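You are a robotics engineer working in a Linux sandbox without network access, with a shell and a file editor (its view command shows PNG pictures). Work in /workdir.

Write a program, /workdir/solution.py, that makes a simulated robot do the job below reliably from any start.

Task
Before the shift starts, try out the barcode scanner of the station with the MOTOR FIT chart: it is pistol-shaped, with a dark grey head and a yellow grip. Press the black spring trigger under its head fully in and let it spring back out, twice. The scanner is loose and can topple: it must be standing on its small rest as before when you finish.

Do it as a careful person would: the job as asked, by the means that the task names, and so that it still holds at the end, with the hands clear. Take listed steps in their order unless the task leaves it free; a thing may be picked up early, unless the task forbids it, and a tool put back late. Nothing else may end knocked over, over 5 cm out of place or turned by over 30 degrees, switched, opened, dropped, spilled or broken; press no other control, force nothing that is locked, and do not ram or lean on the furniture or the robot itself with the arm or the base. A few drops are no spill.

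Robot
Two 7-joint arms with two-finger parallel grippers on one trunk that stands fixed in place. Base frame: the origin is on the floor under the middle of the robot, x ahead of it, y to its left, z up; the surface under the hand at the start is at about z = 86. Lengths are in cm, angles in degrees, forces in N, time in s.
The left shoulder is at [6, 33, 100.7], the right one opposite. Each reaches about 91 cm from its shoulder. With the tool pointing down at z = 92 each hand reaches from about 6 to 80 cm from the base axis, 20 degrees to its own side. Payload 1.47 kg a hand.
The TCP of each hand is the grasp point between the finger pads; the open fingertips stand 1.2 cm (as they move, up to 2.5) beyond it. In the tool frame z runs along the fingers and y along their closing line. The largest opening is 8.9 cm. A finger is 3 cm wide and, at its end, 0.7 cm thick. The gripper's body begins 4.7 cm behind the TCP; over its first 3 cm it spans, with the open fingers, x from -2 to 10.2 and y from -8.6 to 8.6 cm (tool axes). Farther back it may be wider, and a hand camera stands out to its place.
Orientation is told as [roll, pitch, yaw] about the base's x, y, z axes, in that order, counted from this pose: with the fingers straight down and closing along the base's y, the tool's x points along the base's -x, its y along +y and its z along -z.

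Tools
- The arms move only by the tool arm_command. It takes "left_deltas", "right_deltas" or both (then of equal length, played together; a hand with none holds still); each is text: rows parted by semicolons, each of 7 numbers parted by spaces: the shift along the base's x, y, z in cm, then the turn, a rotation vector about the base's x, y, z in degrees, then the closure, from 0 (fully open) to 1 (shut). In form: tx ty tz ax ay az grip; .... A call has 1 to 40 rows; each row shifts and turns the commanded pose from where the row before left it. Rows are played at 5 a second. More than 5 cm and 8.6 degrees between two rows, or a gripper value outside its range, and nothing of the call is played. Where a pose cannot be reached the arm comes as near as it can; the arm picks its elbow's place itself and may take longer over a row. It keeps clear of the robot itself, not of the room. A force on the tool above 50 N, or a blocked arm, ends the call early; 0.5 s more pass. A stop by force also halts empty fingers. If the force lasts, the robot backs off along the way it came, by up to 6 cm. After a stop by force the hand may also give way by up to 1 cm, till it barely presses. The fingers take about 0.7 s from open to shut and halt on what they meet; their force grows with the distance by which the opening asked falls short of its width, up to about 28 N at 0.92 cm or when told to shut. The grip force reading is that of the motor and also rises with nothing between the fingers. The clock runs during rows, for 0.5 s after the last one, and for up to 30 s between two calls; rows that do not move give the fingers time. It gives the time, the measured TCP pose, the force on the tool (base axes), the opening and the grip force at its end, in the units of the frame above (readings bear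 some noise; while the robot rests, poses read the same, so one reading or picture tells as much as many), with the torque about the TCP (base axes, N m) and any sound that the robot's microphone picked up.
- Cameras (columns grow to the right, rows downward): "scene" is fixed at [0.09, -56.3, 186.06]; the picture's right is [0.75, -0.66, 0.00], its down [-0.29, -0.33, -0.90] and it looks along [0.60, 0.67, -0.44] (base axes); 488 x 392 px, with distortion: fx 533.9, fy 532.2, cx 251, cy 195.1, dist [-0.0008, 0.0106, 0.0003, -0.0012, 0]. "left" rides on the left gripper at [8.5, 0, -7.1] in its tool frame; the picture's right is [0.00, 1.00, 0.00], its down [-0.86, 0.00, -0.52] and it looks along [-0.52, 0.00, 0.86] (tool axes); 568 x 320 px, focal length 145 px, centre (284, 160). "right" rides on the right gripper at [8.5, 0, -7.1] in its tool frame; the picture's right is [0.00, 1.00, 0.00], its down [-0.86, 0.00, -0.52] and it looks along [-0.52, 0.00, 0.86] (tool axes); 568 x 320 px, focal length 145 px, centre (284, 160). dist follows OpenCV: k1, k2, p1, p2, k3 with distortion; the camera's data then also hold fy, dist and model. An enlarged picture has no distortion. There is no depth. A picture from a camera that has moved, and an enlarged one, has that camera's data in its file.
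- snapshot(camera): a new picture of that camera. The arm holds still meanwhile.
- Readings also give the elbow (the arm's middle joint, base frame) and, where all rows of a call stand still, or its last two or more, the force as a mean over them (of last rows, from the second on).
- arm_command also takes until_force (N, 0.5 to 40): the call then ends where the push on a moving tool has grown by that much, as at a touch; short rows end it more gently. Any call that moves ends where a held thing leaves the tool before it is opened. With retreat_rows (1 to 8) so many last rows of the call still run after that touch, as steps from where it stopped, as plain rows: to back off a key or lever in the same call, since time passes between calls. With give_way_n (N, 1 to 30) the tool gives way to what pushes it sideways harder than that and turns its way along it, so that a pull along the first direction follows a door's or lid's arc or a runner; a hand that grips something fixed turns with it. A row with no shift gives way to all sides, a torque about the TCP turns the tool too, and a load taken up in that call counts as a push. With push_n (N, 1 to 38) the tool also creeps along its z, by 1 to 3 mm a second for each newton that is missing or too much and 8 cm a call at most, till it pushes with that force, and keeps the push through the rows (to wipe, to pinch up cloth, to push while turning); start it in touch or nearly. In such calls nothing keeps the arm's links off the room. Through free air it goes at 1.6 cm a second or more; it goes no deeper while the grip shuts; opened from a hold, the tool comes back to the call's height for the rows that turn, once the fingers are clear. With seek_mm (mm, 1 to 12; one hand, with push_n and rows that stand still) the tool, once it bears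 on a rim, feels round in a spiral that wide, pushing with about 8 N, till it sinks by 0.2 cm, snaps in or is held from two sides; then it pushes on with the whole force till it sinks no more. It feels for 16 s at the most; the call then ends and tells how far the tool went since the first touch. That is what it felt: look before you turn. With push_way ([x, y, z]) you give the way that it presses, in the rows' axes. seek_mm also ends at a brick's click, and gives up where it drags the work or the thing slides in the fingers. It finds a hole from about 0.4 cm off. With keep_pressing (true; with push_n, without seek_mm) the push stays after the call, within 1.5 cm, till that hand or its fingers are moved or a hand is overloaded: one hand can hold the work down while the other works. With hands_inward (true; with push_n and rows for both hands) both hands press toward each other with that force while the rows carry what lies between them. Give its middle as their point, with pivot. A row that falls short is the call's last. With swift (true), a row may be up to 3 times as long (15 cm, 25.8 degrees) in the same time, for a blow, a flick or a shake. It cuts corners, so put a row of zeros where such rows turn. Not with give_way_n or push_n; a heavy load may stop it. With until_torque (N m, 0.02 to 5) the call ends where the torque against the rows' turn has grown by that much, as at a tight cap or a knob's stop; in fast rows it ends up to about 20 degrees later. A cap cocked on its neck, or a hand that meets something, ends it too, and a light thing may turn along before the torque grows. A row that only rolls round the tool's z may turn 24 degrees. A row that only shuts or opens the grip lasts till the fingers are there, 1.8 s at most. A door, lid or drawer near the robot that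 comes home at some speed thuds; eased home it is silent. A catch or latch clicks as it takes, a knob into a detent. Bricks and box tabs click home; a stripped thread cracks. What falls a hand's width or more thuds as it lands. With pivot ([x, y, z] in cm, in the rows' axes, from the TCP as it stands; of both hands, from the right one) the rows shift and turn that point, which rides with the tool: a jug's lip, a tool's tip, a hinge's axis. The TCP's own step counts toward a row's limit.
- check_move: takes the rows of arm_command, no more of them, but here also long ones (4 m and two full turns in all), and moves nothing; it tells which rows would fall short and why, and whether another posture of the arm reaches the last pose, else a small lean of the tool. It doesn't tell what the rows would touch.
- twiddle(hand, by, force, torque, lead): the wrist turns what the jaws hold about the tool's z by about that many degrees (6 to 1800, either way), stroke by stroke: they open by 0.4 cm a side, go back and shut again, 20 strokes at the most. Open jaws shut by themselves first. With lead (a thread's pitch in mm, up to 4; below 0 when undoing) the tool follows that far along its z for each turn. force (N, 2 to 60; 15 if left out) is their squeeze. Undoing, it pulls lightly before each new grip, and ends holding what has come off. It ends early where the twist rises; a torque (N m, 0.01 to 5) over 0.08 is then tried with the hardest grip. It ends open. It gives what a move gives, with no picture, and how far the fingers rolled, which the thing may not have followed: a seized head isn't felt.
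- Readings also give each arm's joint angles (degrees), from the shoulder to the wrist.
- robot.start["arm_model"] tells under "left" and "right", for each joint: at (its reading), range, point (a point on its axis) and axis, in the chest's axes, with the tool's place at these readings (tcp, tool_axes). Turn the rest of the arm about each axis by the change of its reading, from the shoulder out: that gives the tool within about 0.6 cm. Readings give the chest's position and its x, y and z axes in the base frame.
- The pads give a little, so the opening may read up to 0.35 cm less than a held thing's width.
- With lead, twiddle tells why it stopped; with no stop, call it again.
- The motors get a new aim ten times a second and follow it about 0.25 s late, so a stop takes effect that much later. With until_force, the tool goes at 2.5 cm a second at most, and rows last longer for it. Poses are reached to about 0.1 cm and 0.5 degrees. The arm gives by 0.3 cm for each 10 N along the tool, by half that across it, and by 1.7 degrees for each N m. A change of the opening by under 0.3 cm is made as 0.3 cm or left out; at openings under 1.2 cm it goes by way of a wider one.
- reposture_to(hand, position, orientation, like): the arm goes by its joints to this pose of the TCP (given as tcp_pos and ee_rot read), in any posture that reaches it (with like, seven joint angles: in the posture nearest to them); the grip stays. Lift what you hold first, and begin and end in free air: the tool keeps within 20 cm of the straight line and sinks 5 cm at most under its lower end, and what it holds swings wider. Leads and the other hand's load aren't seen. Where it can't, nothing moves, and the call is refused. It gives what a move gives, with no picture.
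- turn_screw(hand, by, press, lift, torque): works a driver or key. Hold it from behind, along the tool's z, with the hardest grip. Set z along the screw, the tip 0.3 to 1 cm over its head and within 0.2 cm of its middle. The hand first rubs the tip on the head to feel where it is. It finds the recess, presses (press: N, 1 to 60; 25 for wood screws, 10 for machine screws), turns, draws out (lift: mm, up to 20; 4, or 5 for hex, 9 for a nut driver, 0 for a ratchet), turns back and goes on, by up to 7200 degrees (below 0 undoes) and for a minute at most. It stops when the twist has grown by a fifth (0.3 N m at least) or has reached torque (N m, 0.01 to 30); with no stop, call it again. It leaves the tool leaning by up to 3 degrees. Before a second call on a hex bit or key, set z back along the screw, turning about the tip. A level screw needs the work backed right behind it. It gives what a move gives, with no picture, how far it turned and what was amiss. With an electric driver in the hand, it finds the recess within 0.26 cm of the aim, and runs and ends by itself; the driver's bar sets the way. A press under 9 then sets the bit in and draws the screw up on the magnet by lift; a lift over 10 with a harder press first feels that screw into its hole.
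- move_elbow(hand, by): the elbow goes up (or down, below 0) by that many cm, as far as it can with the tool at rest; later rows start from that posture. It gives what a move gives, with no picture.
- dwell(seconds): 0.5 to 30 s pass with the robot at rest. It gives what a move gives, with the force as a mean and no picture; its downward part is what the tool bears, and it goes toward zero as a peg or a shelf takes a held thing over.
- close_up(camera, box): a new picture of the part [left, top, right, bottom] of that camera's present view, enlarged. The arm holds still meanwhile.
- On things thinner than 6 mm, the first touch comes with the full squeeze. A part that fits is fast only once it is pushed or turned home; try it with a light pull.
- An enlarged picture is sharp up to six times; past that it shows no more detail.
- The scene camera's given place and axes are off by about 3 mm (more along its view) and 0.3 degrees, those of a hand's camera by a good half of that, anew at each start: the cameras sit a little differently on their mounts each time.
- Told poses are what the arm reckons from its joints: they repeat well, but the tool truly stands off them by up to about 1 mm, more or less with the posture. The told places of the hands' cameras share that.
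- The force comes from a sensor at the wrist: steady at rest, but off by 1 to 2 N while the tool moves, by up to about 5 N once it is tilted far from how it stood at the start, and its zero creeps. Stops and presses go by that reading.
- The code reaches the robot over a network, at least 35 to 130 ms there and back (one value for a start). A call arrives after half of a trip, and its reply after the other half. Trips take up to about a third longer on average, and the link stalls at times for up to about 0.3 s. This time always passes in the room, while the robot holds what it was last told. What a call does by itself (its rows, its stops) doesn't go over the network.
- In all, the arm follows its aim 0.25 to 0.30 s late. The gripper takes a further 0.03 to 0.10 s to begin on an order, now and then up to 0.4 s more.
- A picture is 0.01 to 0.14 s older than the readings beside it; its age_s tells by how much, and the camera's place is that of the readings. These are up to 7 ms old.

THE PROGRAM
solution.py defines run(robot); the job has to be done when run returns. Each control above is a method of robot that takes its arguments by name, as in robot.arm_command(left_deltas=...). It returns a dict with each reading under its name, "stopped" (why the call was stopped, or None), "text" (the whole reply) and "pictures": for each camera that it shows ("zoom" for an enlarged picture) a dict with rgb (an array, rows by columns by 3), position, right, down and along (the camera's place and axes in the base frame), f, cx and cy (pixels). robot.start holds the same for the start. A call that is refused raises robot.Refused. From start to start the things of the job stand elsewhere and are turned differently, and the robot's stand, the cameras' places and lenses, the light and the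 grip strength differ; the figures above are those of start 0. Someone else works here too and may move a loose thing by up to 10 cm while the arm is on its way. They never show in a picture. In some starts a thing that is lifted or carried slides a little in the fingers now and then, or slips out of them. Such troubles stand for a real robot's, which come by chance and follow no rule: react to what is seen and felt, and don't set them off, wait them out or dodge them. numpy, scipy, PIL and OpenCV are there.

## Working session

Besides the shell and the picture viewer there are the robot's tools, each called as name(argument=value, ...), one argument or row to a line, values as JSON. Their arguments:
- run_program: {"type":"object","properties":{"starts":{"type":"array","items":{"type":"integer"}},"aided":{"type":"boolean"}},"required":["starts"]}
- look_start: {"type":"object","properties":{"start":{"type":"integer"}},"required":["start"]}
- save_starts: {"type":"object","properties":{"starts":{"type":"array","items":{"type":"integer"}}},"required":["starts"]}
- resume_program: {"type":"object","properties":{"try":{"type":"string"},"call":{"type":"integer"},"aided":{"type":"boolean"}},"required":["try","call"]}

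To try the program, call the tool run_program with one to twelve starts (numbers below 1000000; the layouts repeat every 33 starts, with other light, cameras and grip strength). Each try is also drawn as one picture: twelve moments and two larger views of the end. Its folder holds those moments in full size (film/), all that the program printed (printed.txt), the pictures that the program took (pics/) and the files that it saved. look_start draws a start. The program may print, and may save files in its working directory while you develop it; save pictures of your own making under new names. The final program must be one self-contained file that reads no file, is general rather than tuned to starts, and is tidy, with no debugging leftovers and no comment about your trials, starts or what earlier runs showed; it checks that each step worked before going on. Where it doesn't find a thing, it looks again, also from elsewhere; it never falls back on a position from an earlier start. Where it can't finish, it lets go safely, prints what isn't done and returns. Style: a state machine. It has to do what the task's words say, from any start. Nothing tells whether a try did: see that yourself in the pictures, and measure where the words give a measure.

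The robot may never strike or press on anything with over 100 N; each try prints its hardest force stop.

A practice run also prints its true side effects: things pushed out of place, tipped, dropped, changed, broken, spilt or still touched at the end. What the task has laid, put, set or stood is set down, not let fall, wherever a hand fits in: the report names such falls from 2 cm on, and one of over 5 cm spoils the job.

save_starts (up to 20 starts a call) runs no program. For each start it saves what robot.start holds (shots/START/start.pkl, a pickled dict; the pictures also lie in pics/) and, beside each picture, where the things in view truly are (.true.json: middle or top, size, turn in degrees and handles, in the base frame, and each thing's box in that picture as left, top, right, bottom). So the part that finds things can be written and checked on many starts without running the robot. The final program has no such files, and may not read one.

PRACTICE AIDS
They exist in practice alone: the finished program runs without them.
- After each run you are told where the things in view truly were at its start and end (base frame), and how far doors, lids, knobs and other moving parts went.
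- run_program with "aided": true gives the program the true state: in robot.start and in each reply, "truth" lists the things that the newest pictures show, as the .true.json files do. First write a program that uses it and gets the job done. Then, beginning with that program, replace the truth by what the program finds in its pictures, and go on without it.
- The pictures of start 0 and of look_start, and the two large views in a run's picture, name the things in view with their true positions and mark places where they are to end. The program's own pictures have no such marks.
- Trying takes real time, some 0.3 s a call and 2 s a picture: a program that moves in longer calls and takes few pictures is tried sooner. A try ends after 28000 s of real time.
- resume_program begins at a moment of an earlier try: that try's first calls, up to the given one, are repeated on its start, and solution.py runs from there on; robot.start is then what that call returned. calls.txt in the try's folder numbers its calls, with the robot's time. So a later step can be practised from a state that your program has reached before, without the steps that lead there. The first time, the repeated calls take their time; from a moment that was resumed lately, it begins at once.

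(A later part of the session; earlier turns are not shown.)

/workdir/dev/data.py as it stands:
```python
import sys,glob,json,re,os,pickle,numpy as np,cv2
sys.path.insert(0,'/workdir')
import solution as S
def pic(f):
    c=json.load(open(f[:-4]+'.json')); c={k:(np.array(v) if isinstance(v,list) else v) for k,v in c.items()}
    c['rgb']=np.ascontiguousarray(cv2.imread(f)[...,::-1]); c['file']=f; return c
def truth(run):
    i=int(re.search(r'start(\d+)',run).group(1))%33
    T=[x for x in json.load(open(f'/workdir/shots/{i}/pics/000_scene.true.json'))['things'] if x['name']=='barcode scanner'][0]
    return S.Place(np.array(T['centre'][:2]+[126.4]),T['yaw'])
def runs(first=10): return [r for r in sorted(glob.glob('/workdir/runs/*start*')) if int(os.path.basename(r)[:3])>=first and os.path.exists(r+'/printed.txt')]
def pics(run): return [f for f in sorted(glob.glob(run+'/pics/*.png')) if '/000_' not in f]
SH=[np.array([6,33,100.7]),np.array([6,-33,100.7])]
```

run_program(
  starts=[3300,3301,3302,3303,3304,3305,3306,3307,3308,3309,3310],
)

```text
start 3300: the program ran to its end; ended at 37 s after 27 calls; force stops 0; side effects: none; picture: runs/013_start3300/film.png
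truly, at the start (base frame, cm): motor station scanner trigger middle [68.1, -10.3, 136.1], slid to -0.0 (shut 0.0, open 0.4); barcode scanner middle [68.3, -10.8, 134.6], turned 25.0 degrees; pump cover middle [65.2, -25.5, 110.4], turned -90.0 degrees; parts crate middle [70.2, -29.2, 118.0], turned -90.0 degrees; pump cover middle [70.6, -32.9, 113.0], turned -90.0 degrees; pump cover middle [70.6, -25.5, 113.0], turned -90.0 degrees; rusty valve with a torn seal middle [51.0, 21.0, 88.1], turned -60.0 degrees; actuator housing middle [56.0, 33.0, 88.5], turned -88.0 degrees; non-return valve middle [53.4, 14.2, 88.5], turned 17.0 degrees; pump cover middle [76.1, -32.9, 115.5], turned -90.0 degrees; pump cover middle [76.1, -25.5, 115.5], turned -90.0 degrees
truly, at the end (base frame, cm): motor station scanner trigger middle [68.2, -10.3, 136.1], slid to -0.0 (shut 0.0, open 0.4); barcode scanner middle [68.5, -10.8, 134.6], turned 25.0 degrees; parts crate middle [70.2, -29.2, 118.0], turned -90.0 degrees; pump cover middle [65.2, -25.5, 110.4], turned -90.0 degrees; pump cover middle [65.2, -32.9, 110.4], turned -90.0 degrees; pump cover middle [70.6, -25.5, 113.0], turned -90.0 degrees; pump cover middle [70.6, -32.9, 113.0], turned -90.0 degrees; motor station emergency stop middle [73.9, 34.3, 156.7], slid to -0.0 (shut 0.0, open 0.8); pump cover middle [76.1, -25.5, 115.5], turned -90.0 degrees; pump cover middle [76.1, -32.9, 115.5], turned -90.0 degrees; motor station reset button middle [76.0, 40.4, 157.1], slid to -0.0 (shut 0.0, open 0.4); motor station mode switch middle [75.1, 44.0, 156.9], turned to 0.0 degrees (shut 0.0, open 90.0)
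truly, parts that move: motor station scanner trigger slides from 0 (shut) to 4 (open) mm: -0 at the start, -0 to 4 on the way, -0 at the end; motor station emergency stop slides from 0 (shut) to 8 (open) mm: -0 at the start, -0 to -0 on the way, -0 at the end; motor station reset button slides from 0 (shut) to 4 (open) mm: -0 at the start, -0 to -0 on the way, -0 at the end; motor station mode switch turns from 0 (shut) to 90 (open) degrees: 0 at the start, 0 to 0 on the way, 0 at the end; front instruction leaf turns from 0 (shut) to 95 (open) degrees: 0 at the start, 0 to 0 on the way, 0 at the end; middle instruction leaf turns from 0 (shut) to 91 (open) degrees: 0 at the start, 0 to 0 on the way, 0 at the end; back instruction leaf turns from 0 (shut) to 87 (open) degrees: 0 at the start, 0 to 0 on the way, 0 at the end; motor station nutrunner slides from 0 (shut) to 210 (open) mm: -0 at the start, -0 to -0 on the way, -0 at the end
The scanner stands at [68.0, -10.8, 126.3], turned 24 degrees.
Press 1: the trigger is in, at an opening of 4.39 cm.
Press 2: the trigger is in, at an opening of 4.39 cm.
Done: the trigger was pressed twice and the scanner stands on its rest.

start 3301: the program ran to its end; ended at 37 s after 27 calls; force stops 0; side effects: none; picture: runs/013_start3301/film.png
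truly, at the start (base frame, cm): motor station scanner trigger middle [64.6, -13.9, 136.1], slid to -0.0 (shut 0.0, open 0.4); barcode scanner middle [65.2, -14.1, 134.6], turned 69.0 degrees; parts crate middle [65.2, -34.2, 118.0], turned -90.0 degrees; pump cover middle [71.1, -30.5, 115.5], turned -90.0 degrees; actuator housing middle [51.0, 28.0, 88.5], turned -88.0 degrees; rusty valve with a torn seal middle [46.0, 16.0, 88.1], turned -60.0 degrees; pump motor middle [57.2, 46.1, 92.7], turned -81.0 degrees; motor station start button middle [60.6, -28.5, 91.6], slid to -0.0 (shut 0.0, open 0.4); job card middle [50.0, -22.0, 86.0], turned -85.0 degrees; pump motor middle [57.2, 54.0, 92.7], turned -82.0 degrees; non-return valve middle [48.4, 9.2, 88.5], turned 17.0 degrees; pump motor middle [49.1, 62.0, 92.7], turned -77.0 degrees
truly, at the end (base frame, cm): motor station scanner trigger middle [64.7, -14.1, 136.1], slid to -0.0 (shut 0.0, open 0.4); barcode scanner middle [65.3, -14.3, 134.6], turned 68.0 degrees; parts crate middle [65.2, -34.2, 118.0], turned -90.0 degrees; pump cover middle [60.2, -30.5, 110.4], turned -90.0 degrees; pump cover middle [60.2, -37.9, 110.4], turned -90.0 degrees; pump cover middle [65.6, -30.5, 113.0], turned -90.0 degrees; motor station emergency stop middle [68.9, 29.3, 156.7], slid to -0.0 (shut 0.0, open 0.8); pump cover middle [71.1, -30.5, 115.5], turned -90.0 degrees; pump cover middle [71.1, -37.9, 115.5], turned -90.0 degrees; motor station mode switch middle [70.1, 39.0, 156.9], turned to 0.0 degrees (shut 0.0, open 90.0); front instruction leaf middle [71.2, -26.4, 166.0], turned to 0.0 degrees (shut 0.0, open 95.0); middle instruction leaf middle [72.1, -28.1, 166.0], turned to 0.0 degrees (shut 0.0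, open 91.0); back instruction leaf middle [73.0, -29.8, 166.0], turned to 0.0 degrees (shut 0.0, open 87.0)
truly, parts that move: motor station scanner trigger slides from 0 (shut) to 4 (open) mm: -0 at the start, -0 to 4 on the way, -0 at the end; motor station start button slides from 0 (shut) to 4 (open) mm: -0 at the start, -0 to -0 on the way, -0 at the end; motor station emergency stop slides from 0 (shut) to 8 (open) mm: -0 at the start, -0 to -0 on the way, -0 at the end; front instruction leaf turns from 0 (shut) to 95 (open) degrees: 0 at the start, 0 to 0 on the way, 0 at the end; middle instruction leaf turns from 0 (shut) to 91 (open) degrees: 0 at the start, 0 to 0 on the way, 0 at the end; back instruction leaf turns from 0 (shut) to 87 (open) degrees: 0 at the start, 0 to 0 on the way, 0 at the end; motor station mode switch turns from 0 (shut) to 90 (open) degrees: 0 at the start, 0 to 0 on the way, 0 at the end; motor station nutrunner slides from 0 (shut) to 210 (open) mm: -0 at the start, -0 to -0 on the way, -0 at the end
The scanner stands at [65.0, -14.2, 126.6], turned 69 degrees.
Press 1: the trigger is in, at an opening of 4.41 cm.
Press 2: the trigger is in, at an opening of 4.41 cm.
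Done: the trigger was pressed twice and the scanner stands on its rest.

start 3302: the program ran to its end; ended at 41 s after 27 calls; force stops 0; side effects: none; picture: runs/013_start3302/film.png
truly, at the start (base frame, cm): motor station scanner trigger middle [65.1, -13.9, 136.1], slid to -0.0 (shut 0.0, open 0.4); barcode scanner middle [65.0, -14.5, 134.6], turned -7.0 degrees; pump cover middle [60.2, -30.5, 110.4], turned -90.0 degrees; pump cover middle [60.2, -37.9, 110.4], turned -90.0 degrees; parts crate middle [65.2, -34.2, 118.0], turned -90.0 degrees; pump cover middle [65.6, -30.5, 113.0], turned -90.0 degrees; pump cover middle [65.6, -37.9, 113.0], turned -90.0 degrees; pump cover middle [71.1, -30.5, 115.5], turned -90.0 degrees; pump cover middle [71.1, -37.9, 115.5], turned -90.0 degrees; actuator housing middle [51.0, 28.0, 88.5], turned -88.0 degrees; rusty valve with a torn seal middle [46.0, 16.0, 88.1], turned -60.0 degrees; pump motor middle [57.2, 46.1, 92.7], turned -81.0 degrees; motor station start button middle [60.6, -28.5, 91.6], slid to -0.0 (shut 0.0, open 0.4); job card middle [50.0, -22.0, 86.0], turned -85.0 degrees; pump motor middle [57.2, 54.0, 92.7], turned -82.0 degrees; non-return valve middle [48.4, 9.2, 88.5], turned 17.0 degrees
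truly, at the end (base frame, cm): motor station scanner trigger middle [65.1, -13.9, 136.1], slid to -0.0 (shut 0.0, open 0.4); barcode scanner middle [65.1, -14.5, 134.6], turned -8.0 degrees; parts crate middle [65.2, -34.2, 118.0], turned -90.0 degrees; pump cover middle [60.2, -30.5, 110.4], turned -90.0 degrees; pump cover middle [60.2, -37.9, 110.4], turned -90.0 degrees; pump cover middle [65.6, -30.5, 113.0], turned -90.0 degrees; pump cover middle [65.6, -37.9, 113.0], turned -90.0 degrees; motor station emergency stop middle [68.9, 29.3, 156.7], slid to -0.0 (shut 0.0, open 0.8); pump cover middle [71.1, -30.5, 115.5], turned -90.0 degrees; pump cover middle [71.1, -37.9, 115.5], turned -90.0 degrees; motor station mode switch middle [70.1, 39.0, 156.9], turned to 0.0 degrees (shut 0.0, open 90.0); front instruction leaf middle [71.2, -26.4, 166.0], turned to 0.0 degrees (shut 0.0, open 95.0); middle instruction leaf middle [72.1, -28.1, 166.0], turned to 0.0 degrees (shut 0.0, open 91.0); back instruction leaf middle [73.0, -29.8, 166.0], turned to 0.0 degrees (shut 0.0, open 87.0)
truly, parts that move: motor station scanner trigger slides from 0 (shut) to 4 (open) mm: -0 at the start, -0 to 4 on the way, -0 at the end; motor station start button slides from 0 (shut) to 4 (open) mm: -0 at the start, -0 to -0 on the way, -0 at the end; motor station emergency stop slides from 0 (shut) to 8 (open) mm: -0 at the start, -0 to -0 on the way, -0 at the end; motor station mode switch turns from 0 (shut) to 90 (open) degrees: 0 at the start, 0 to 0 on the way, 0 at the end; front instruction leaf turns from 0 (shut) to 95 (open) degrees: 0 at the start, 0 to 0 on the way, 0 at the end; middle instruction leaf turns from 0 (shut) to 91 (open) degrees: 0 at the start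, 0 to 0 on the way, 0 at the end; back instruction leaf turns from 0 (shut) to 87 (open) degrees: 0 at the start, 0 to 0 on the way, 0 at the end; motor station nutrunner slides from 0 (shut) to 210 (open) mm: -0 at the start, -0 to -0 on the way, -0 at the end
The scanner stands at [65.2, -14.2, 126.1], turned -7 degrees.
Press 1: the trigger is in, at an opening of 4.4 cm.
Press 2: the trigger is in, at an opening of 4.4 cm.
Done: the trigger was pressed twice and the scanner stands on its rest.

start 3303: the program ran to its end; ended at 38 s after 27 calls; force stops 0; side effects: none; picture: runs/013_start3303/film.png
truly, at the start (base frame, cm): motor station scanner trigger middle [63.5, -8.6, 136.1], slid to -0.0 (shut 0.0, open 0.4); barcode scanner middle [63.2, -9.1, 134.6], turned -33.0 degrees; pump cover middle [60.2, -32.9, 110.4], turned -90.0 degrees; parts crate middle [65.2, -29.2, 118.0], turned -90.0 degrees; pump cover middle [65.6, -32.9, 113.0], turned -90.0 degrees; pump cover middle [65.6, -25.5, 113.0], turned -90.0 degrees; rusty valve with a torn seal middle [46.0, 21.0, 88.1], turned -60.0 degrees; pump cover middle [71.1, -32.9, 115.5], turned -90.0 degrees; actuator housing middle [51.0, 33.0, 88.5], turned -88.0 degrees; non-return valve middle [48.4, 14.2, 88.5], turned 17.0 degrees; pump motor middle [57.2, 51.1, 92.7], turned -81.0 degrees; motor station start button middle [60.6, -23.5, 91.6], slid to -0.0 (shut 0.0, open 0.4); non-return valve middle [52.0, 14.2, 88.5], turned -169.0 degrees; non-return valve middle [48.4, 10.6, 88.5], turned -4.0 degrees; job card middle [50.0, -17.0, 86.0], turned -85.0 degrees; actuator housing middle [57.0, -45.0, 88.5], turned -90.0 degrees
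truly, at the end (base frame, cm): motor station scanner trigger middle [63.7, -8.4, 136.1], slid to -0.0 (shut 0.0, open 0.4); barcode scanner middle [63.4, -8.9, 134.6], turned -32.0 degrees; parts crate middle [65.2, -29.2, 118.0], turned -90.0 degrees; pump cover middle [60.2, -25.5, 110.4], turned -90.0 degrees; pump cover middle [60.2, -32.9, 110.4], turned -90.0 degrees; pump cover middle [65.6, -25.5, 113.0], turned -90.0 degrees; pump cover middle [65.6, -32.9, 113.0], turned -90.0 degrees; motor station emergency stop middle [68.9, 34.3, 156.7], slid to -0.0 (shut 0.0, open 0.8); pump cover middle [71.1, -25.5, 115.5], turned -90.0 degrees; pump cover middle [71.1, -32.9, 115.5], turned -90.0 degrees; motor station mode switch middle [70.1, 44.0, 156.9], turned to 0.0 degrees (shut 0.0, open 90.0); front instruction leaf middle [71.2, -21.4, 166.0], turned to 0.0 degrees (shut 0.0, open 95.0); middle instruction leaf middle [72.1, -23.1, 166.0], turned to 0.0 degrees (shut 0.0, open 91.0); back instruction leaf middle [73.0, -24.7, 166.0], turned to 0.0 degrees (shut 0.0, open 87.0)
truly, parts that move: motor station scanner trigger slides from 0 (shut) to 4 (open) mm: -0 at the start, -0 to 4 on the way, -0 at the end; motor station start button slides from 0 (shut) to 4 (open) mm: -0 at the start, -0 to -0 on the way, -0 at the end; front instruction leaf turns from 0 (shut) to 95 (open) degrees: 0 at the start, 0 to 0 on the way, 0 at the end; middle instruction leaf turns from 0 (shut) to 91 (open) degrees: 0 at the start, 0 to 0 on the way, 0 at the end; back instruction leaf turns from 0 (shut) to 87 (open) degrees: 0 at the start, 0 to 0 on the way, 0 at the end; motor station emergency stop slides from 0 (shut) to 8 (open) mm: -0 at the start, -0 to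 -0 on the way, -0 at the end; motor station mode switch turns from 0 (shut) to 90 (open) degrees: 0 at the start, 0 to 0 on the way, 0 at the end; motor station nutrunner slides from 0 (shut) to 210 (open) mm: -0 at the start, -0 to -0 on the way, -0 at the end
The scanner stands at [63.2, -8.9, 126.3], turned -34 degrees.
Press 1: the trigger is in, at an opening of 4.37 cm.
Press 2: the trigger is in, at an opening of 4.37 cm.
Done: the trigger was pressed twice and the scanner stands on its rest.

start 3304: the program ran to its end; ended at 40 s after 27 calls; force stops 0; side effects: none; picture: runs/013_start3304/film.png
truly, at the start (base frame, cm): motor station scanner trigger middle [64.2, -15.2, 136.1], slid to -0.0 (shut 0.0, open 0.4); barcode scanner middle [64.5, -14.7, 134.6], turned 149.0 degrees; pump cover middle [60.2, -37.9, 110.4], turned -90.0 degrees; parts crate middle [65.2, -34.2, 118.0], turned -90.0 degrees; pump cover middle [65.6, -30.5, 113.0], turned -90.0 degrees; pump cover middle [65.6, -37.9, 113.0], turned -90.0 degrees; actuator housing middle [51.0, 28.0, 88.5], turned -88.0 degrees; rusty valve with a torn seal middle [46.0, 16.0, 88.1], turned -60.0 degrees; pump motor middle [57.2, 46.1, 92.7], turned -81.0 degrees; motor station start button middle [60.6, -28.5, 91.6], slid to -0.0 (shut 0.0, open 0.4); job card middle [50.0, -22.0, 86.0], turned -85.0 degrees; pump motor middle [57.2, 54.0, 92.7], turned -82.0 degrees; non-return valve middle [48.4, 9.2, 88.5], turned 17.0 degrees; pump motor middle [49.1, 62.0, 92.7], turned -77.0 degrees
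truly, at the end (base frame, cm): motor station scanner trigger middle [64.2, -15.3, 136.1], slid to -0.0 (shut 0.0, open 0.4); barcode scanner middle [64.5, -14.8, 134.6], turned 148.0 degrees; parts crate middle [65.2, -34.2, 118.0], turned -90.0 degrees; pump cover middle [60.2, -30.5, 110.4], turned -90.0 degrees; pump cover middle [60.2, -37.9, 110.4], turned -90.0 degrees; pump cover middle [65.6, -30.5, 113.0], turned -90.0 degrees; pump cover middle [65.6, -37.9, 113.0], turned -90.0 degrees; motor station emergency stop middle [68.9, 29.3, 156.7], slid to -0.0 (shut 0.0, open 0.8); pump cover middle [71.1, -30.5, 115.5], turned -90.0 degrees; pump cover middle [71.1, -37.9, 115.5], turned -90.0 degrees; motor station mode switch middle [70.1, 39.0, 156.9], turned to 0.0 degrees (shut 0.0, open 90.0); front instruction leaf middle [71.2, -26.4, 166.0], turned to 0.0 degrees (shut 0.0, open 95.0); middle instruction leaf middle [72.1, -28.1, 166.0], turned to 0.0 degrees (shut 0.0, open 91.0); back instruction leaf middle [73.0, -29.8, 166.0], turned to 0.0 degrees (shut 0.0, open 87.0)
truly, parts that move: motor station scanner trigger slides from 0 (shut) to 4 (open) mm: -0 at the start, -0 to 4 on the way, -0 at the end; motor station start button slides from 0 (shut) to 4 (open) mm: -0 at the start, -0 to -0 on the way, -0 at the end; motor station emergency stop slides from 0 (shut) to 8 (open) mm: -0 at the start, -0 to -0 on the way, -0 at the end; front instruction leaf turns from 0 (shut) to 95 (open) degrees: 0 at the start, 0 to 0 on the way, 0 at the end; middle instruction leaf turns from 0 (shut) to 91 (open) degrees: 0 at the start, 0 to 0 on the way, 0 at the end; back instruction leaf turns from 0 (shut) to 87 (open) degrees: 0 at the start,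 0 to 0 on the way, 0 at the end; motor station mode switch turns from 0 (shut) to 90 (open) degrees: 0 at the start, 0 to 0 on the way, 0 at the end; motor station nutrunner slides from 0 (shut) to 210 (open) mm: -0 at the start, -0 to -0 on the way, -0 at the end
The scanner stands at [64.4, -14.9, 126.7], turned 149 degrees.
Press 1: the trigger is in, at an opening of 4.39 cm.
Press 2: the trigger is in, at an opening of 4.39 cm.
Done: the trigger was pressed twice and the scanner stands on its rest.

start 3305: the program ran to its end; ended at 40 s after 27 calls; force stops 0; side effects: none; picture: runs/013_start3305/film.png
truly, at the start (base frame, cm): motor station scanner trigger middle [74.0, 5.3, 136.1], slid to -0.0 (shut 0.0, open 0.4); barcode scanner middle [74.5, 5.6, 134.6], turned 120.0 degrees; rusty valve with a torn seal middle [56.0, 36.0, 88.1], turned -60.0 degrees; non-return valve middle [58.4, 29.2, 88.5], turned 17.0 degrees; non-return valve middle [58.4, 25.6, 88.5], turned -4.0 degrees; non-return valve middle [58.4, 22.0, 88.5], turned 33.0 degrees
truly, at the end (base frame, cm): motor station scanner trigger middle [74.0, 5.3, 136.1], slid to -0.0 (shut 0.0, open 0.4); barcode scanner middle [74.5, 5.6, 134.6], turned 120.0 degrees; pump cover middle [70.2, -17.9, 110.4], turned -90.0 degrees; parts crate middle [75.2, -14.2, 118.0], turned -90.0 degrees; pump cover middle [70.2, -10.5, 110.4], turned -90.0 degrees; pump cover middle [75.6, -17.9, 113.0], turned -90.0 degrees; pump cover middle [75.6, -10.5, 113.0], turned -90.0 degrees
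truly, parts that move: motor station scanner trigger slides from 0 (shut) to 4 (open) mm: -0 at the start, -0 to 4 on the way, -0 at the end; motor station nutrunner slides from 0 (shut) to 210 (open) mm: -0 at the start, -0 to -0 on the way, -0 at the end; motor station emergency stop slides from 0 (shut) to 8 (open) mm: -0 at the start, -0 to -0 on the way, -0 at the end; front instruction leaf turns from 0 (shut) to 95 (open) degrees: 0 at the start, 0 to 0 on the way, 0 at the end; middle instruction leaf turns from 0 (shut) to 91 (open) degrees: 0 at the start, 0 to 0 on the way, 0 at the end; back instruction leaf turns from 0 (shut) to 87 (open) degrees: 0 at the start, 0 to 0 on the way, 0 at the end; motor station clamp arm turns from -2 (shut) to 70 (open) degrees: 66.4 at the start, 66.4 to 66.4 on the way, 66.4 at the end; motor station clamp pad slides from 0 (shut) to 1 (open) mm: -0 at the start, -0 to -0 on the way, -0 at the end
The scanner stands at [74.6, 5.5, 126.3], turned 120 degrees.
Press 1: the trigger is in, at an opening of 4.35 cm.
Press 2: the trigger is in, at an opening of 4.35 cm.
Done: the trigger was pressed twice and the scanner stands on its rest.

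start 3306: the program ran to its end; ended at 39 s after 27 calls; force stops 0; side effects: none; picture: runs/013_start3306/film.png
truly, at the start (base frame, cm): motor station scanner trigger middle [63.6, -14.0, 136.1], slid to -0.0 (shut 0.0, open 0.4); barcode scanner middle [63.6, -14.6, 134.6], turned 4.0 degrees; parts crate middle [65.2, -34.2, 118.0], turned -90.0 degrees; pump cover middle [65.6, -30.5, 113.0], turned -90.0 degrees; pump cover middle [71.1, -30.5, 115.5], turned -90.0 degrees; actuator housing middle [51.0, 28.0, 88.5], turned -88.0 degrees; rusty valve with a torn seal middle [46.0, 16.0, 88.1], turned -60.0 degrees; pump motor middle [57.2, 46.1, 92.7], turned -81.0 degrees; motor station start button middle [60.6, -28.5, 91.6], slid to -0.0 (shut 0.0, open 0.4); job card middle [50.0, -22.0, 86.0], turned -85.0 degrees; pump motor middle [57.2, 54.0, 92.7], turned -82.0 degrees; non-return valve middle [48.4, 9.2, 88.5], turned 17.0 degrees; pump motor middle [49.1, 62.0, 92.7], turned -77.0 degrees
truly, at the end (base frame, cm): motor station scanner trigger middle [63.7, -14.2, 136.1], slid to -0.0 (shut 0.0, open 0.4); barcode scanner middle [63.7, -14.8, 134.6], turned 3.0 degrees; parts crate middle [65.2, -34.2, 118.0], turned -90.0 degrees; pump cover middle [60.2, -30.5, 110.4], turned -90.0 degrees; pump cover middle [60.2, -37.9, 110.4], turned -90.0 degrees; pump cover middle [65.6, -30.5, 113.0], turned -90.0 degrees; pump cover middle [65.6, -37.9, 113.0], turned -90.0 degrees; motor station emergency stop middle [68.9, 29.3, 156.7], slid to -0.0 (shut 0.0, open 0.8); pump cover middle [71.1, -30.5, 115.5], turned -90.0 degrees; pump cover middle [71.1, -37.9, 115.5], turned -90.0 degrees; motor station mode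 switch middle [70.1, 39.0, 156.9], turned to 0.0 degrees (shut 0.0, open 90.0); front instruction leaf middle [71.2, -26.4, 166.0], turned to 0.0 degrees (shut 0.0, open 95.0); middle instruction leaf middle [72.1, -28.1, 166.0], turned to 0.0 degrees (shut 0.0, open 91.0); back instruction leaf middle [73.0, -29.8, 166.0], turned to 0.0 degrees (shut 0.0, open 87.0)
truly, parts that move: motor station scanner trigger slides from 0 (shut) to 4 (open) mm: -0 at the start, -0 to 4 on the way, -0 at the end; motor station start button slides from 0 (shut) to 4 (open) mm: -0 at the start, -0 to -0 on the way, -0 at the end; motor station emergency stop slides from 0 (shut) to 8 (open) mm: -0 at the start, -0 to -0 on the way, -0 at the end; motor station mode switch turns from 0 (shut) to 90 (open) degrees: 0 at the start, 0 to 0 on the way, 0 at the end; front instruction leaf turns from 0 (shut) to 95 (open) degrees: 0 at the start, 0 to 0 on the way, 0 at the end; middle instruction leaf turns from 0 (shut) to 91 (open) degrees: 0 at the start, 0 to 0 on the way, 0 at the end; back instruction leaf turns from 0 (shut) to 87 (open) degrees: 0 at the start, 0 to 0 on the way, 0 at the end; motor station nutrunner slides from 0 (shut) to 210 (open) mm: -0 at the start, -0 to -0 on the way, -0 at the end
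The scanner stands at [63.7, -14.6, 126.4], turned 4 degrees.
Press 1: the trigger is in, at an opening of 4.44 cm.
Press 2: the trigger is in, at an opening of 4.44 cm.
Done: the trigger was pressed twice and the scanner stands on its rest.

start 3307: the program ran to its end; ended at 43 s after 30 calls; force stops 0; side effects: none; picture: runs/013_start3307/film.png
truly, at the start (base frame, cm): motor station scanner trigger middle [65.0, -10.2, 136.1], slid to -0.0 (shut 0.0, open 0.4); barcode scanner middle [65.0, -9.6, 134.6], turned -177.0 degrees; parts crate middle [65.2, -29.2, 118.0], turned -90.0 degrees; rusty valve with a torn seal middle [46.0, 21.0, 88.1], turned -60.0 degrees; pump cover middle [71.1, -32.9, 115.5], turned -90.0 degrees; actuator housing middle [51.0, 33.0, 88.5], turned -88.0 degrees; non-return valve middle [48.4, 14.2, 88.5], turned 17.0 degrees; pump motor middle [57.2, 51.1, 92.7], turned -81.0 degrees; motor station start button middle [60.6, -23.5, 91.6], slid to -0.0 (shut 0.0, open 0.4); non-return valve middle [52.0, 14.2, 88.5], turned -169.0 degrees; non-return valve middle [48.4, 10.6, 88.5], turned -4.0 degrees; job card middle [50.0, -17.0, 86.0], turned -85.0 degrees; actuator housing middle [57.0, -45.0, 88.5], turned -90.0 degrees
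truly, at the end (base frame, cm): motor station scanner trigger middle [65.1, -10.2, 136.1], slid to -0.0 (shut 0.0, open 0.4); barcode scanner middle [65.0, -9.6, 134.6], turned -177.0 degrees; parts crate middle [65.2, -29.2, 118.0], turned -90.0 degrees; pump cover middle [60.2, -25.5, 110.4], turned -90.0 degrees; pump cover middle [60.2, -32.9, 110.4], turned -90.0 degrees; pump cover middle [65.6, -25.5, 113.0], turned -90.0 degrees; pump cover middle [65.6, -32.9, 113.0], turned -90.0 degrees; motor station emergency stop middle [68.9, 34.3, 156.7], slid to -0.0 (shut 0.0, open 0.8); pump cover middle [71.1, -25.5, 115.5], turned -90.0 degrees; pump cover middle [71.1, -32.9, 115.5], turned -90.0 degrees; motor station reset button middle [71.0, 40.4, 157.1], slid to -0.0 (shut 0.0, open 0.4); motor station mode switch middle [70.1, 44.0, 156.9], turned to 0.0 degrees (shut 0.0, open 90.0); front instruction leaf middle [71.2, -21.4, 166.0], turned to 0.0 degrees (shut 0.0, open 95.0); middle instruction leaf middle [72.1, -23.1, 166.0], turned to 0.0 degrees (shut 0.0, open 91.0); back instruction leaf middle [73.0, -24.7, 166.0], turned to 0.0 degrees (shut 0.0, open 87.0)
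truly, parts that move: motor station scanner trigger slides from 0 (shut) to 4 (open) mm: -0 at the start, -0 to 4 on the way, -0 at the end; motor station start button slides from 0 (shut) to 4 (open) mm: -0 at the start, -0 to -0 on the way, -0 at the end; motor station emergency stop slides from 0 (shut) to 8 (open) mm: -0 at the start, -0 to -0 on the way, -0 at the end; motor station reset button slides from 0 (shut) to 4 (open) mm: -0 at the start, -0 to -0 on the way, -0 at the end; motor station mode switch turns from 0 (shut) to 90 (open) degrees: 0 at the start, 0 to 0 on the way, 0 at the end; front instruction leaf turns from 0 (shut) to 95 (open) degrees: 0 at the start, 0 to 0 on the way, 0 at the end; middle instruction leaf turns from 0 (shut) to 91 (open) degrees: 0 at the start, 0 to 0 on the way, 0 at the end; back instruction leaf turns from 0 (shut) to 87 (open) degrees: 0 at the start, 0 to 0 on the way, 0 at the end
The scanner stands at [65.0, -9.7, 126.4], turned -178 degrees.
Press 1: the trigger is in, at an opening of 4.4 cm.
Press 2: the trigger is in, at an opening of 4.4 cm.
Done: the trigger was pressed twice and the scanner stands on its rest.

start 3308: the program ran to its end; ended at 37 s after 27 calls; force stops 0; side effects: none; picture: runs/013_start3308/film.png
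truly, at the start (base frame, cm): motor station scanner trigger middle [69.3, -14.6, 136.1], slid to -0.0 (shut 0.0, open 0.4); barcode scanner middle [69.5, -14.0, 134.6], turned 159.0 degrees; pump cover middle [65.2, -37.9, 110.4], turned -90.0 degrees; parts crate middle [70.2, -34.2, 118.0], turned -90.0 degrees; pump cover middle [70.6, -37.9, 113.0], turned -90.0 degrees; rusty valve with a torn seal middle [51.0, 16.0, 88.1], turned -60.0 degrees; actuator housing middle [56.0, 28.0, 88.5], turned -88.0 degrees; pump motor middle [62.2, 46.1, 92.7], turned -81.0 degrees; job card middle [55.0, -22.0, 86.0], turned -85.0 degrees; pump cover middle [76.1, -37.9, 115.5], turned -90.0 degrees
truly, at the end (base frame, cm): motor station scanner trigger middle [69.3, -14.8, 136.1], slid to -0.0 (shut 0.0, open 0.4); barcode scanner middle [69.5, -14.2, 134.6], turned 158.0 degrees; parts crate middle [70.2, -34.2, 118.0], turned -90.0 degrees; pump cover middle [65.2, -30.5, 110.4], turned -90.0 degrees; pump cover middle [65.2, -37.9, 110.4], turned -90.0 degrees; pump cover middle [70.6, -30.5, 113.0], turned -90.0 degrees; pump cover middle [70.6, -37.9, 113.0], turned -90.0 degrees; motor station emergency stop middle [73.9, 29.3, 156.7], slid to -0.0 (shut 0.0, open 0.8); pump cover middle [76.1, -30.5, 115.5], turned -90.0 degrees; pump cover middle [76.1, -37.9, 115.5], turned -90.0 degrees; motor station mode switch middle [75.1, 39.0, 156.9], turned to 0.0 degrees (shut 0.0, open 90.0)
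truly, parts that move: motor station scanner trigger slides from 0 (shut) to 4 (open) mm: -0 at the start, -0 to 4 on the way, -0 at the end; motor station emergency stop slides from 0 (shut) to 8 (open) mm: -0 at the start, -0 to -0 on the way, -0 at the end; motor station mode switch turns from 0 (shut) to 90 (open) degrees: 0 at the start, 0 to 0 on the way, 0 at the end; motor station nutrunner slides from 0 (shut) to 210 (open) mm: -0 at the start, -0 to -0 on the way, -0 at the end; front instruction leaf turns from 0 (shut) to 95 (open) degrees: 0 at the start, 0 to 0 on the way, 0 at the end; middle instruction leaf turns from 0 (shut) to 91 (open) degrees: 0 at the start, 0 to 0 on the way, 0 at the end; back instruction leaf turns from 0 (shut) to 87 (open) degrees: 0 at the start, 0 to 0 on the way, 0 at the end; motor station clamp pad slides from 0 (shut) to 1 (open) mm: -0 at the start, -0 to -0 on the way, -0 at the end
The scanner stands at [69.5, -13.8, 126.3], turned 159 degrees.
Press 1: the trigger is in, at an opening of 4.39 cm.
Press 2: the trigger is in, at an opening of 4.39 cm.
Done: the trigger was pressed twice and the scanner stands on its rest.

start 3309: the program ran to its end; ended at 40 s after 27 calls; force stops 0; side effects: none; picture: runs/013_start3309/film.png
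truly, at the start (base frame, cm): motor station scanner trigger middle [68.4, 1.7, 136.1], slid to -0.0 (shut 0.0, open 0.4); barcode scanner middle [68.1, 2.2, 134.6], turned -148.0 degrees; rusty valve with a torn seal middle [51.0, 31.0, 88.1], turned -60.0 degrees; pump cover middle [65.2, -15.5, 110.4], turned -90.0 degrees; non-return valve middle [53.4, 24.2, 88.5], turned 17.0 degrees; parts crate middle [70.2, -19.2, 118.0], turned -90.0 degrees; pump cover middle [70.6, -22.9, 113.0], turned -90.0 degrees; non-return valve middle [53.4, 20.6, 88.5], turned -4.0 degrees; non-return valve middle [57.0, 24.2, 88.5], turned -169.0 degrees; non-return valve middle [53.4, 17.0, 88.5], turned 33.0 degrees; pump cover middle [70.6, -15.5, 113.0], turned -90.0 degrees; non-return valve middle [57.0, 20.6, 88.5], turned -21.0 degrees; actuator housing middle [56.0, 43.0, 88.5], turned -88.0 degrees; non-return valve middle [57.0, 17.0, 88.5], turned -36.0 degrees; non-return valve middle [60.6, 24.2, 88.5], turned -44.0 degrees
truly, at the end (base frame, cm): motor station scanner trigger middle [68.5, 1.7, 136.1], slid to -0.0 (shut 0.0, open 0.4); barcode scanner middle [68.1, 2.2, 134.6], turned -148.0 degrees; pump cover middle [65.2, -22.9, 110.4], turned -90.0 degrees; parts crate middle [70.2, -19.2, 118.0], turned -90.0 degrees; pump cover middle [65.2, -15.5, 110.4], turned -90.0 degrees; pump cover middle [70.6, -22.9, 113.0], turned -90.0 degrees; pump cover middle [70.6, -15.5, 113.0], turned -90.0 degrees; pump cover middle [76.1, -22.9, 115.5], turned -90.0 degrees; pump cover middle [76.1, -15.5, 115.5], turned -90.0 degrees; motor station emergency stop middle [73.9, 44.3, 156.7], slid to -0.0 (shut 0.0, open 0.8)
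truly, parts that move: motor station scanner trigger slides from 0 (shut) to 4 (open) mm: -0 at the start, -0 to 4 on the way, -0 at the end; motor station emergency stop slides from 0 (shut) to 8 (open) mm: -0 at the start, -0 to -0 on the way, -0 at the end; front instruction leaf turns from 0 (shut) to 95 (open) degrees: 0 at the start, 0 to 0 on the way, 0 at the end; middle instruction leaf turns from 0 (shut) to 91 (open) degrees: 0 at the start, 0 to 0 on the way, 0 at the end; back instruction leaf turns from 0 (shut) to 87 (open) degrees: 0 at the start, 0 to 0 on the way, 0 at the end; motor station nutrunner slides from 0 (shut) to 210 (open) mm: -0 at the start, -0 to -0 on the way, -0 at the end; motor station start button slides from 0 (shut) to 4 (open) mm: -0 at the start, -0 to -0 on the way, -0 at the end; motor station clamp arm turns from -2 (shut) to 70 (open) degrees: 66.4 at the start, 66.4 to 66.4 on the way, 66.4 at the end
The scanner stands at [68.1, 2.0, 126.2], turned -149 degrees.
Press 1: the trigger is in, at an opening of 4.41 cm.
Press 2: the trigger is in, at an opening of 4.41 cm.
Done: the trigger was pressed twice and the scanner stands on its rest.

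start 3310: the program ran to its end; ended at 39 s after 27 calls; force stops 0; side effects: none; picture: runs/013_start3310/film.png
truly, at the start (base frame, cm): motor station scanner trigger middle [68.0, 1.0, 136.1], slid to -0.0 (shut 0.0, open 0.4); barcode scanner middle [68.3, 1.4, 134.6], turned 145.0 degrees; rusty valve with a torn seal middle [51.0, 31.0, 88.1], turned -60.0 degrees; non-return valve middle [53.4, 24.2, 88.5], turned 17.0 degrees; parts crate middle [70.2, -19.2, 118.0], turned -90.0 degrees; non-return valve middle [53.4, 20.6, 88.5], turned -4.0 degrees; non-return valve middle [57.0, 24.2, 88.5], turned -169.0 degrees; non-return valve middle [53.4, 17.0, 88.5], turned 33.0 degrees; non-return valve middle [57.0, 20.6, 88.5], turned -21.0 degrees; actuator housing middle [56.0, 43.0, 88.5], turned -88.0 degrees; non-return valve middle [57.0, 17.0, 88.5], turned -36.0 degrees; non-return valve middle [60.6, 24.2, 88.5], turned -44.0 degrees
truly, at the end (base frame, cm): motor station scanner trigger middle [68.0, 0.9, 136.1], slid to -0.0 (shut 0.0, open 0.4); barcode scanner middle [68.3, 1.4, 134.6], turned 145.0 degrees; pump cover middle [65.2, -22.9, 110.4], turned -90.0 degrees; parts crate middle [70.2, -19.2, 118.0], turned -90.0 degrees; pump cover middle [65.2, -15.5, 110.4], turned -90.0 degrees; pump cover middle [70.6, -22.9, 113.0], turned -90.0 degrees; pump cover middle [70.6, -15.5, 113.0], turned -90.0 degrees; pump cover middle [76.1, -22.9, 115.5], turned -90.0 degrees; pump cover middle [76.1, -15.5, 115.5], turned -90.0 degrees; motor station emergency stop middle [73.9, 44.3, 156.7], slid to -0.0 (shut 0.0, open 0.8)
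truly, parts that move: motor station scanner trigger slides from 0 (shut) to 4 (open) mm: -0 at the start, -0 to 4 on the way, -0 at the end; motor station emergency stop slides from 0 (shut) to 8 (open) mm: -0 at the start, -0 to -0 on the way, -0 at the end; motor station nutrunner slides from 0 (shut) to 210 (open) mm: -0 at the start, -0 to -0 on the way, -0 at the end; front instruction leaf turns from 0 (shut) to 95 (open) degrees: 0 at the start, 0 to 0 on the way, 0 at the end; middle instruction leaf turns from 0 (shut) to 91 (open) degrees: 0 at the start, 0 to 0 on the way, 0 at the end; back instruction leaf turns from 0 (shut) to 87 (open) degrees: 0 at the start, 0 to 0 on the way, 0 at the end; motor station clamp arm turns from -2 (shut) to 70 (open) degrees: 66.4 at the start, 66.4 to 66.4 on the way, 66.4 at the end; motor station toggle clamp turns from 0 (shut) to 70 (open) degrees: 70 at the start, 70 to 70 on the way, 70 at the end
The scanner stands at [68.7, 1.4, 126.3], turned 145 degrees.
Press 1: the trigger is in, at an opening of 4.35 cm.
Press 2: the trigger is in, at an opening of 4.35 cm.
Done: the trigger was pressed twice and the scanner stands on its rest.
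```

View /workdir/runs/013_start3307/film.png

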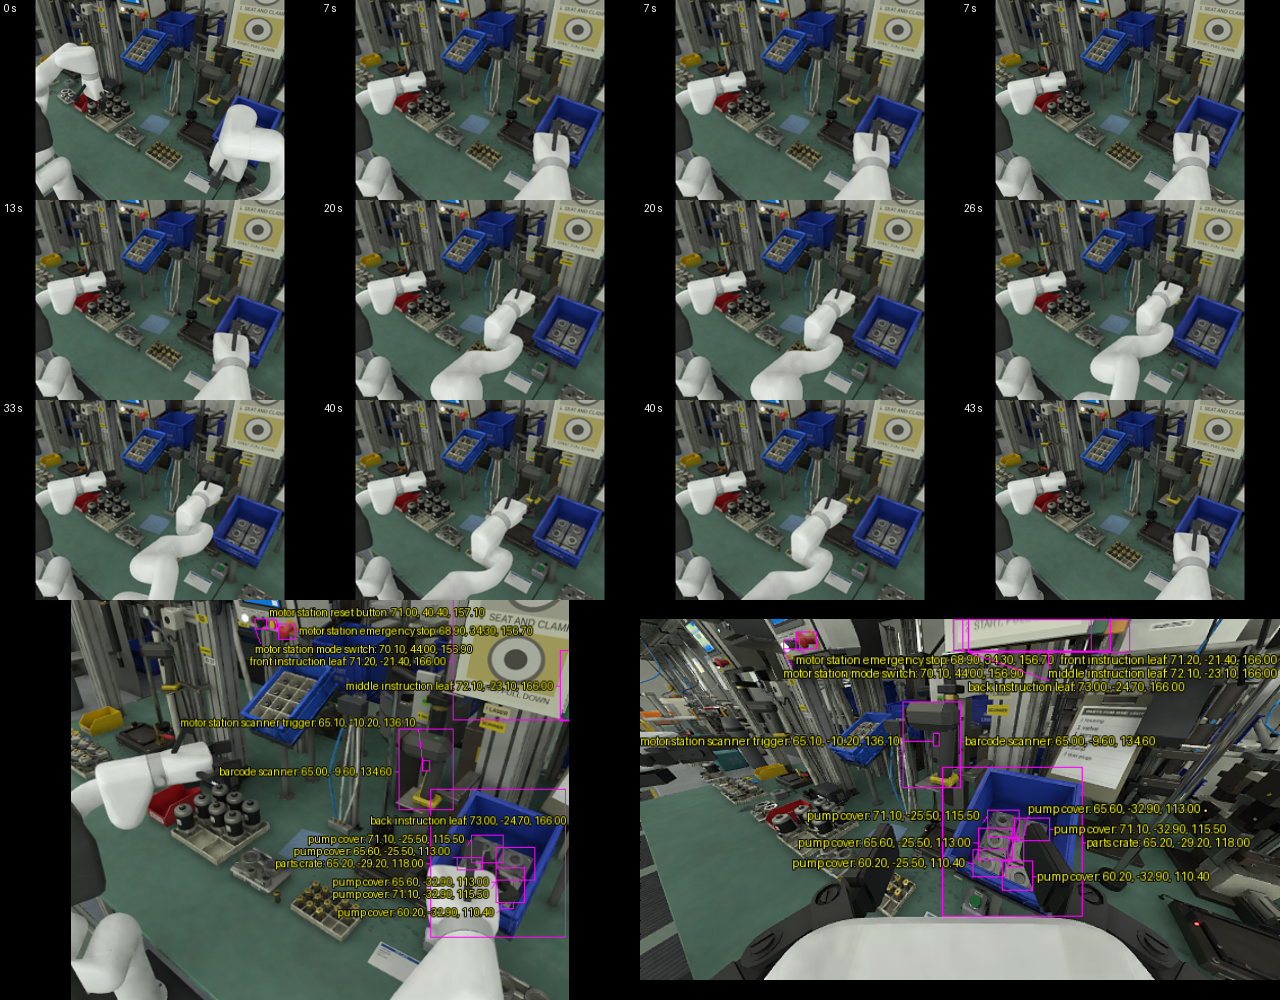

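```bash
cd /workdir; cat runs/013_start3307/calls.txt | tr '\n' ';'; echo; ls runs/013_start3307/pics | grep png | tr '\n' ' '; echo; cat dev/bench.py
```

```text
1 6.6 s arm_command;2 6.7 s snapshot;3 6.8 s snapshot;4 6.9 s snapshot;5 7.8 s close_up;6 9.3 s close_up;7 10.3 s close_up;8 11.3 s close_up;9 12.7 s close_up;10 14.0 s check_move;11 16.7 s arm_command;12 16.8 s snapshot;13 16.9 s close_up;14 19.9 s arm_command;15 20.0 s snapshot;16 20.1 s close_up;17 24.7 s arm_command;18 24.8 s snapshot;19 26.4 s arm_command;20 28.2 s arm_command;21 30.1 s arm_command;22 30.2 s snapshot;23 31.1 s arm_command;24 33.0 s arm_command;25 34.8 s arm_command;26 36.3 s arm_command;27 40.0 s arm_command;28 40.0 s snapshot;29 40.2 s close_up;30 43.1 s arm_command;
000_left.png 000_right.png 000_scene.png 003_left.png 004_right.png 005_scene.png 006_zoom.png 007_zoom.png 008_zoom.png 009_zoom.png 010_zoom.png 014_right.png 015_zoom.png 018_right.png 019_zoom.png 021_right.png 026_right.png 034_right.png 035_zoom.png 
from data import *
import time
from multiprocessing import Pool
cv2.setNumThreads(1)
def one(a):
    f,P,seed=a; c=pic(f); rng=np.random.default_rng(seed)
    uv=S.project(c,P.point(S.MIDDLE)); H,W=c['rgb'].shape[:2]
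    ppc=c['f']/S.depth_of(c,P.point(S.MIDDLE))
    if not(ppc>0 and abs(uv[0]-W/2)<W/2-3*ppc and abs(uv[1]-H/2)<H/2-7*ppc): return None
    t=time.time(); ft=S.best_fit(c,P.point(S.FOOT)+rng.uniform(-1,1,3)*[2.2,2.2,1])
    return f[14:],np.linalg.norm(ft.place.origin-P.origin),S.wrap(ft.place.yaw-P.yaw),ft.edges,ft.yellow,time.time()-t,S.trigger_stuck_in(c,ft.place)
if __name__=='__main__':
    jobs=[(f,truth(r),k) for r in runs(int(sys.argv[1])) for f in pics(r) if 'zoom' in f for k in range(int(sys.argv[2]))]
    jobs=[(f,P,i) for i,(f,P,k) in enumerate(jobs)]
    R=[x for x in Pool(2).map(one,jobs) if x]
    bad=[x for x in R if x[1]>1.2 or abs(x[2])>4 or x[3]<S.MIN_EDGES+.07 or x[4]<S.MIN_YELLOW+.05 or x[6]]
    for x in bad[:25]: print(x[0],np.round(x[1:],2))
    A=np.array([x[1:] for x in R]); print(len(R),'bad',len(bad),'median',np.median(A,0).round(2),'5%',np.percentile(A,5,axis=0).round(2))
```

```bash
cd /workdir; python - <<'E'
import cv2,numpy as np
ims=[cv2.imread(f'runs/013_start3307/pics/{n}_zoom.png') for n in ('006','007','008','009','010')]
cv2.imwrite('dev/m.png',np.hstack([cv2.resize(i,(260,260)) for i in ims]))
E
```

```text
(no output)
```

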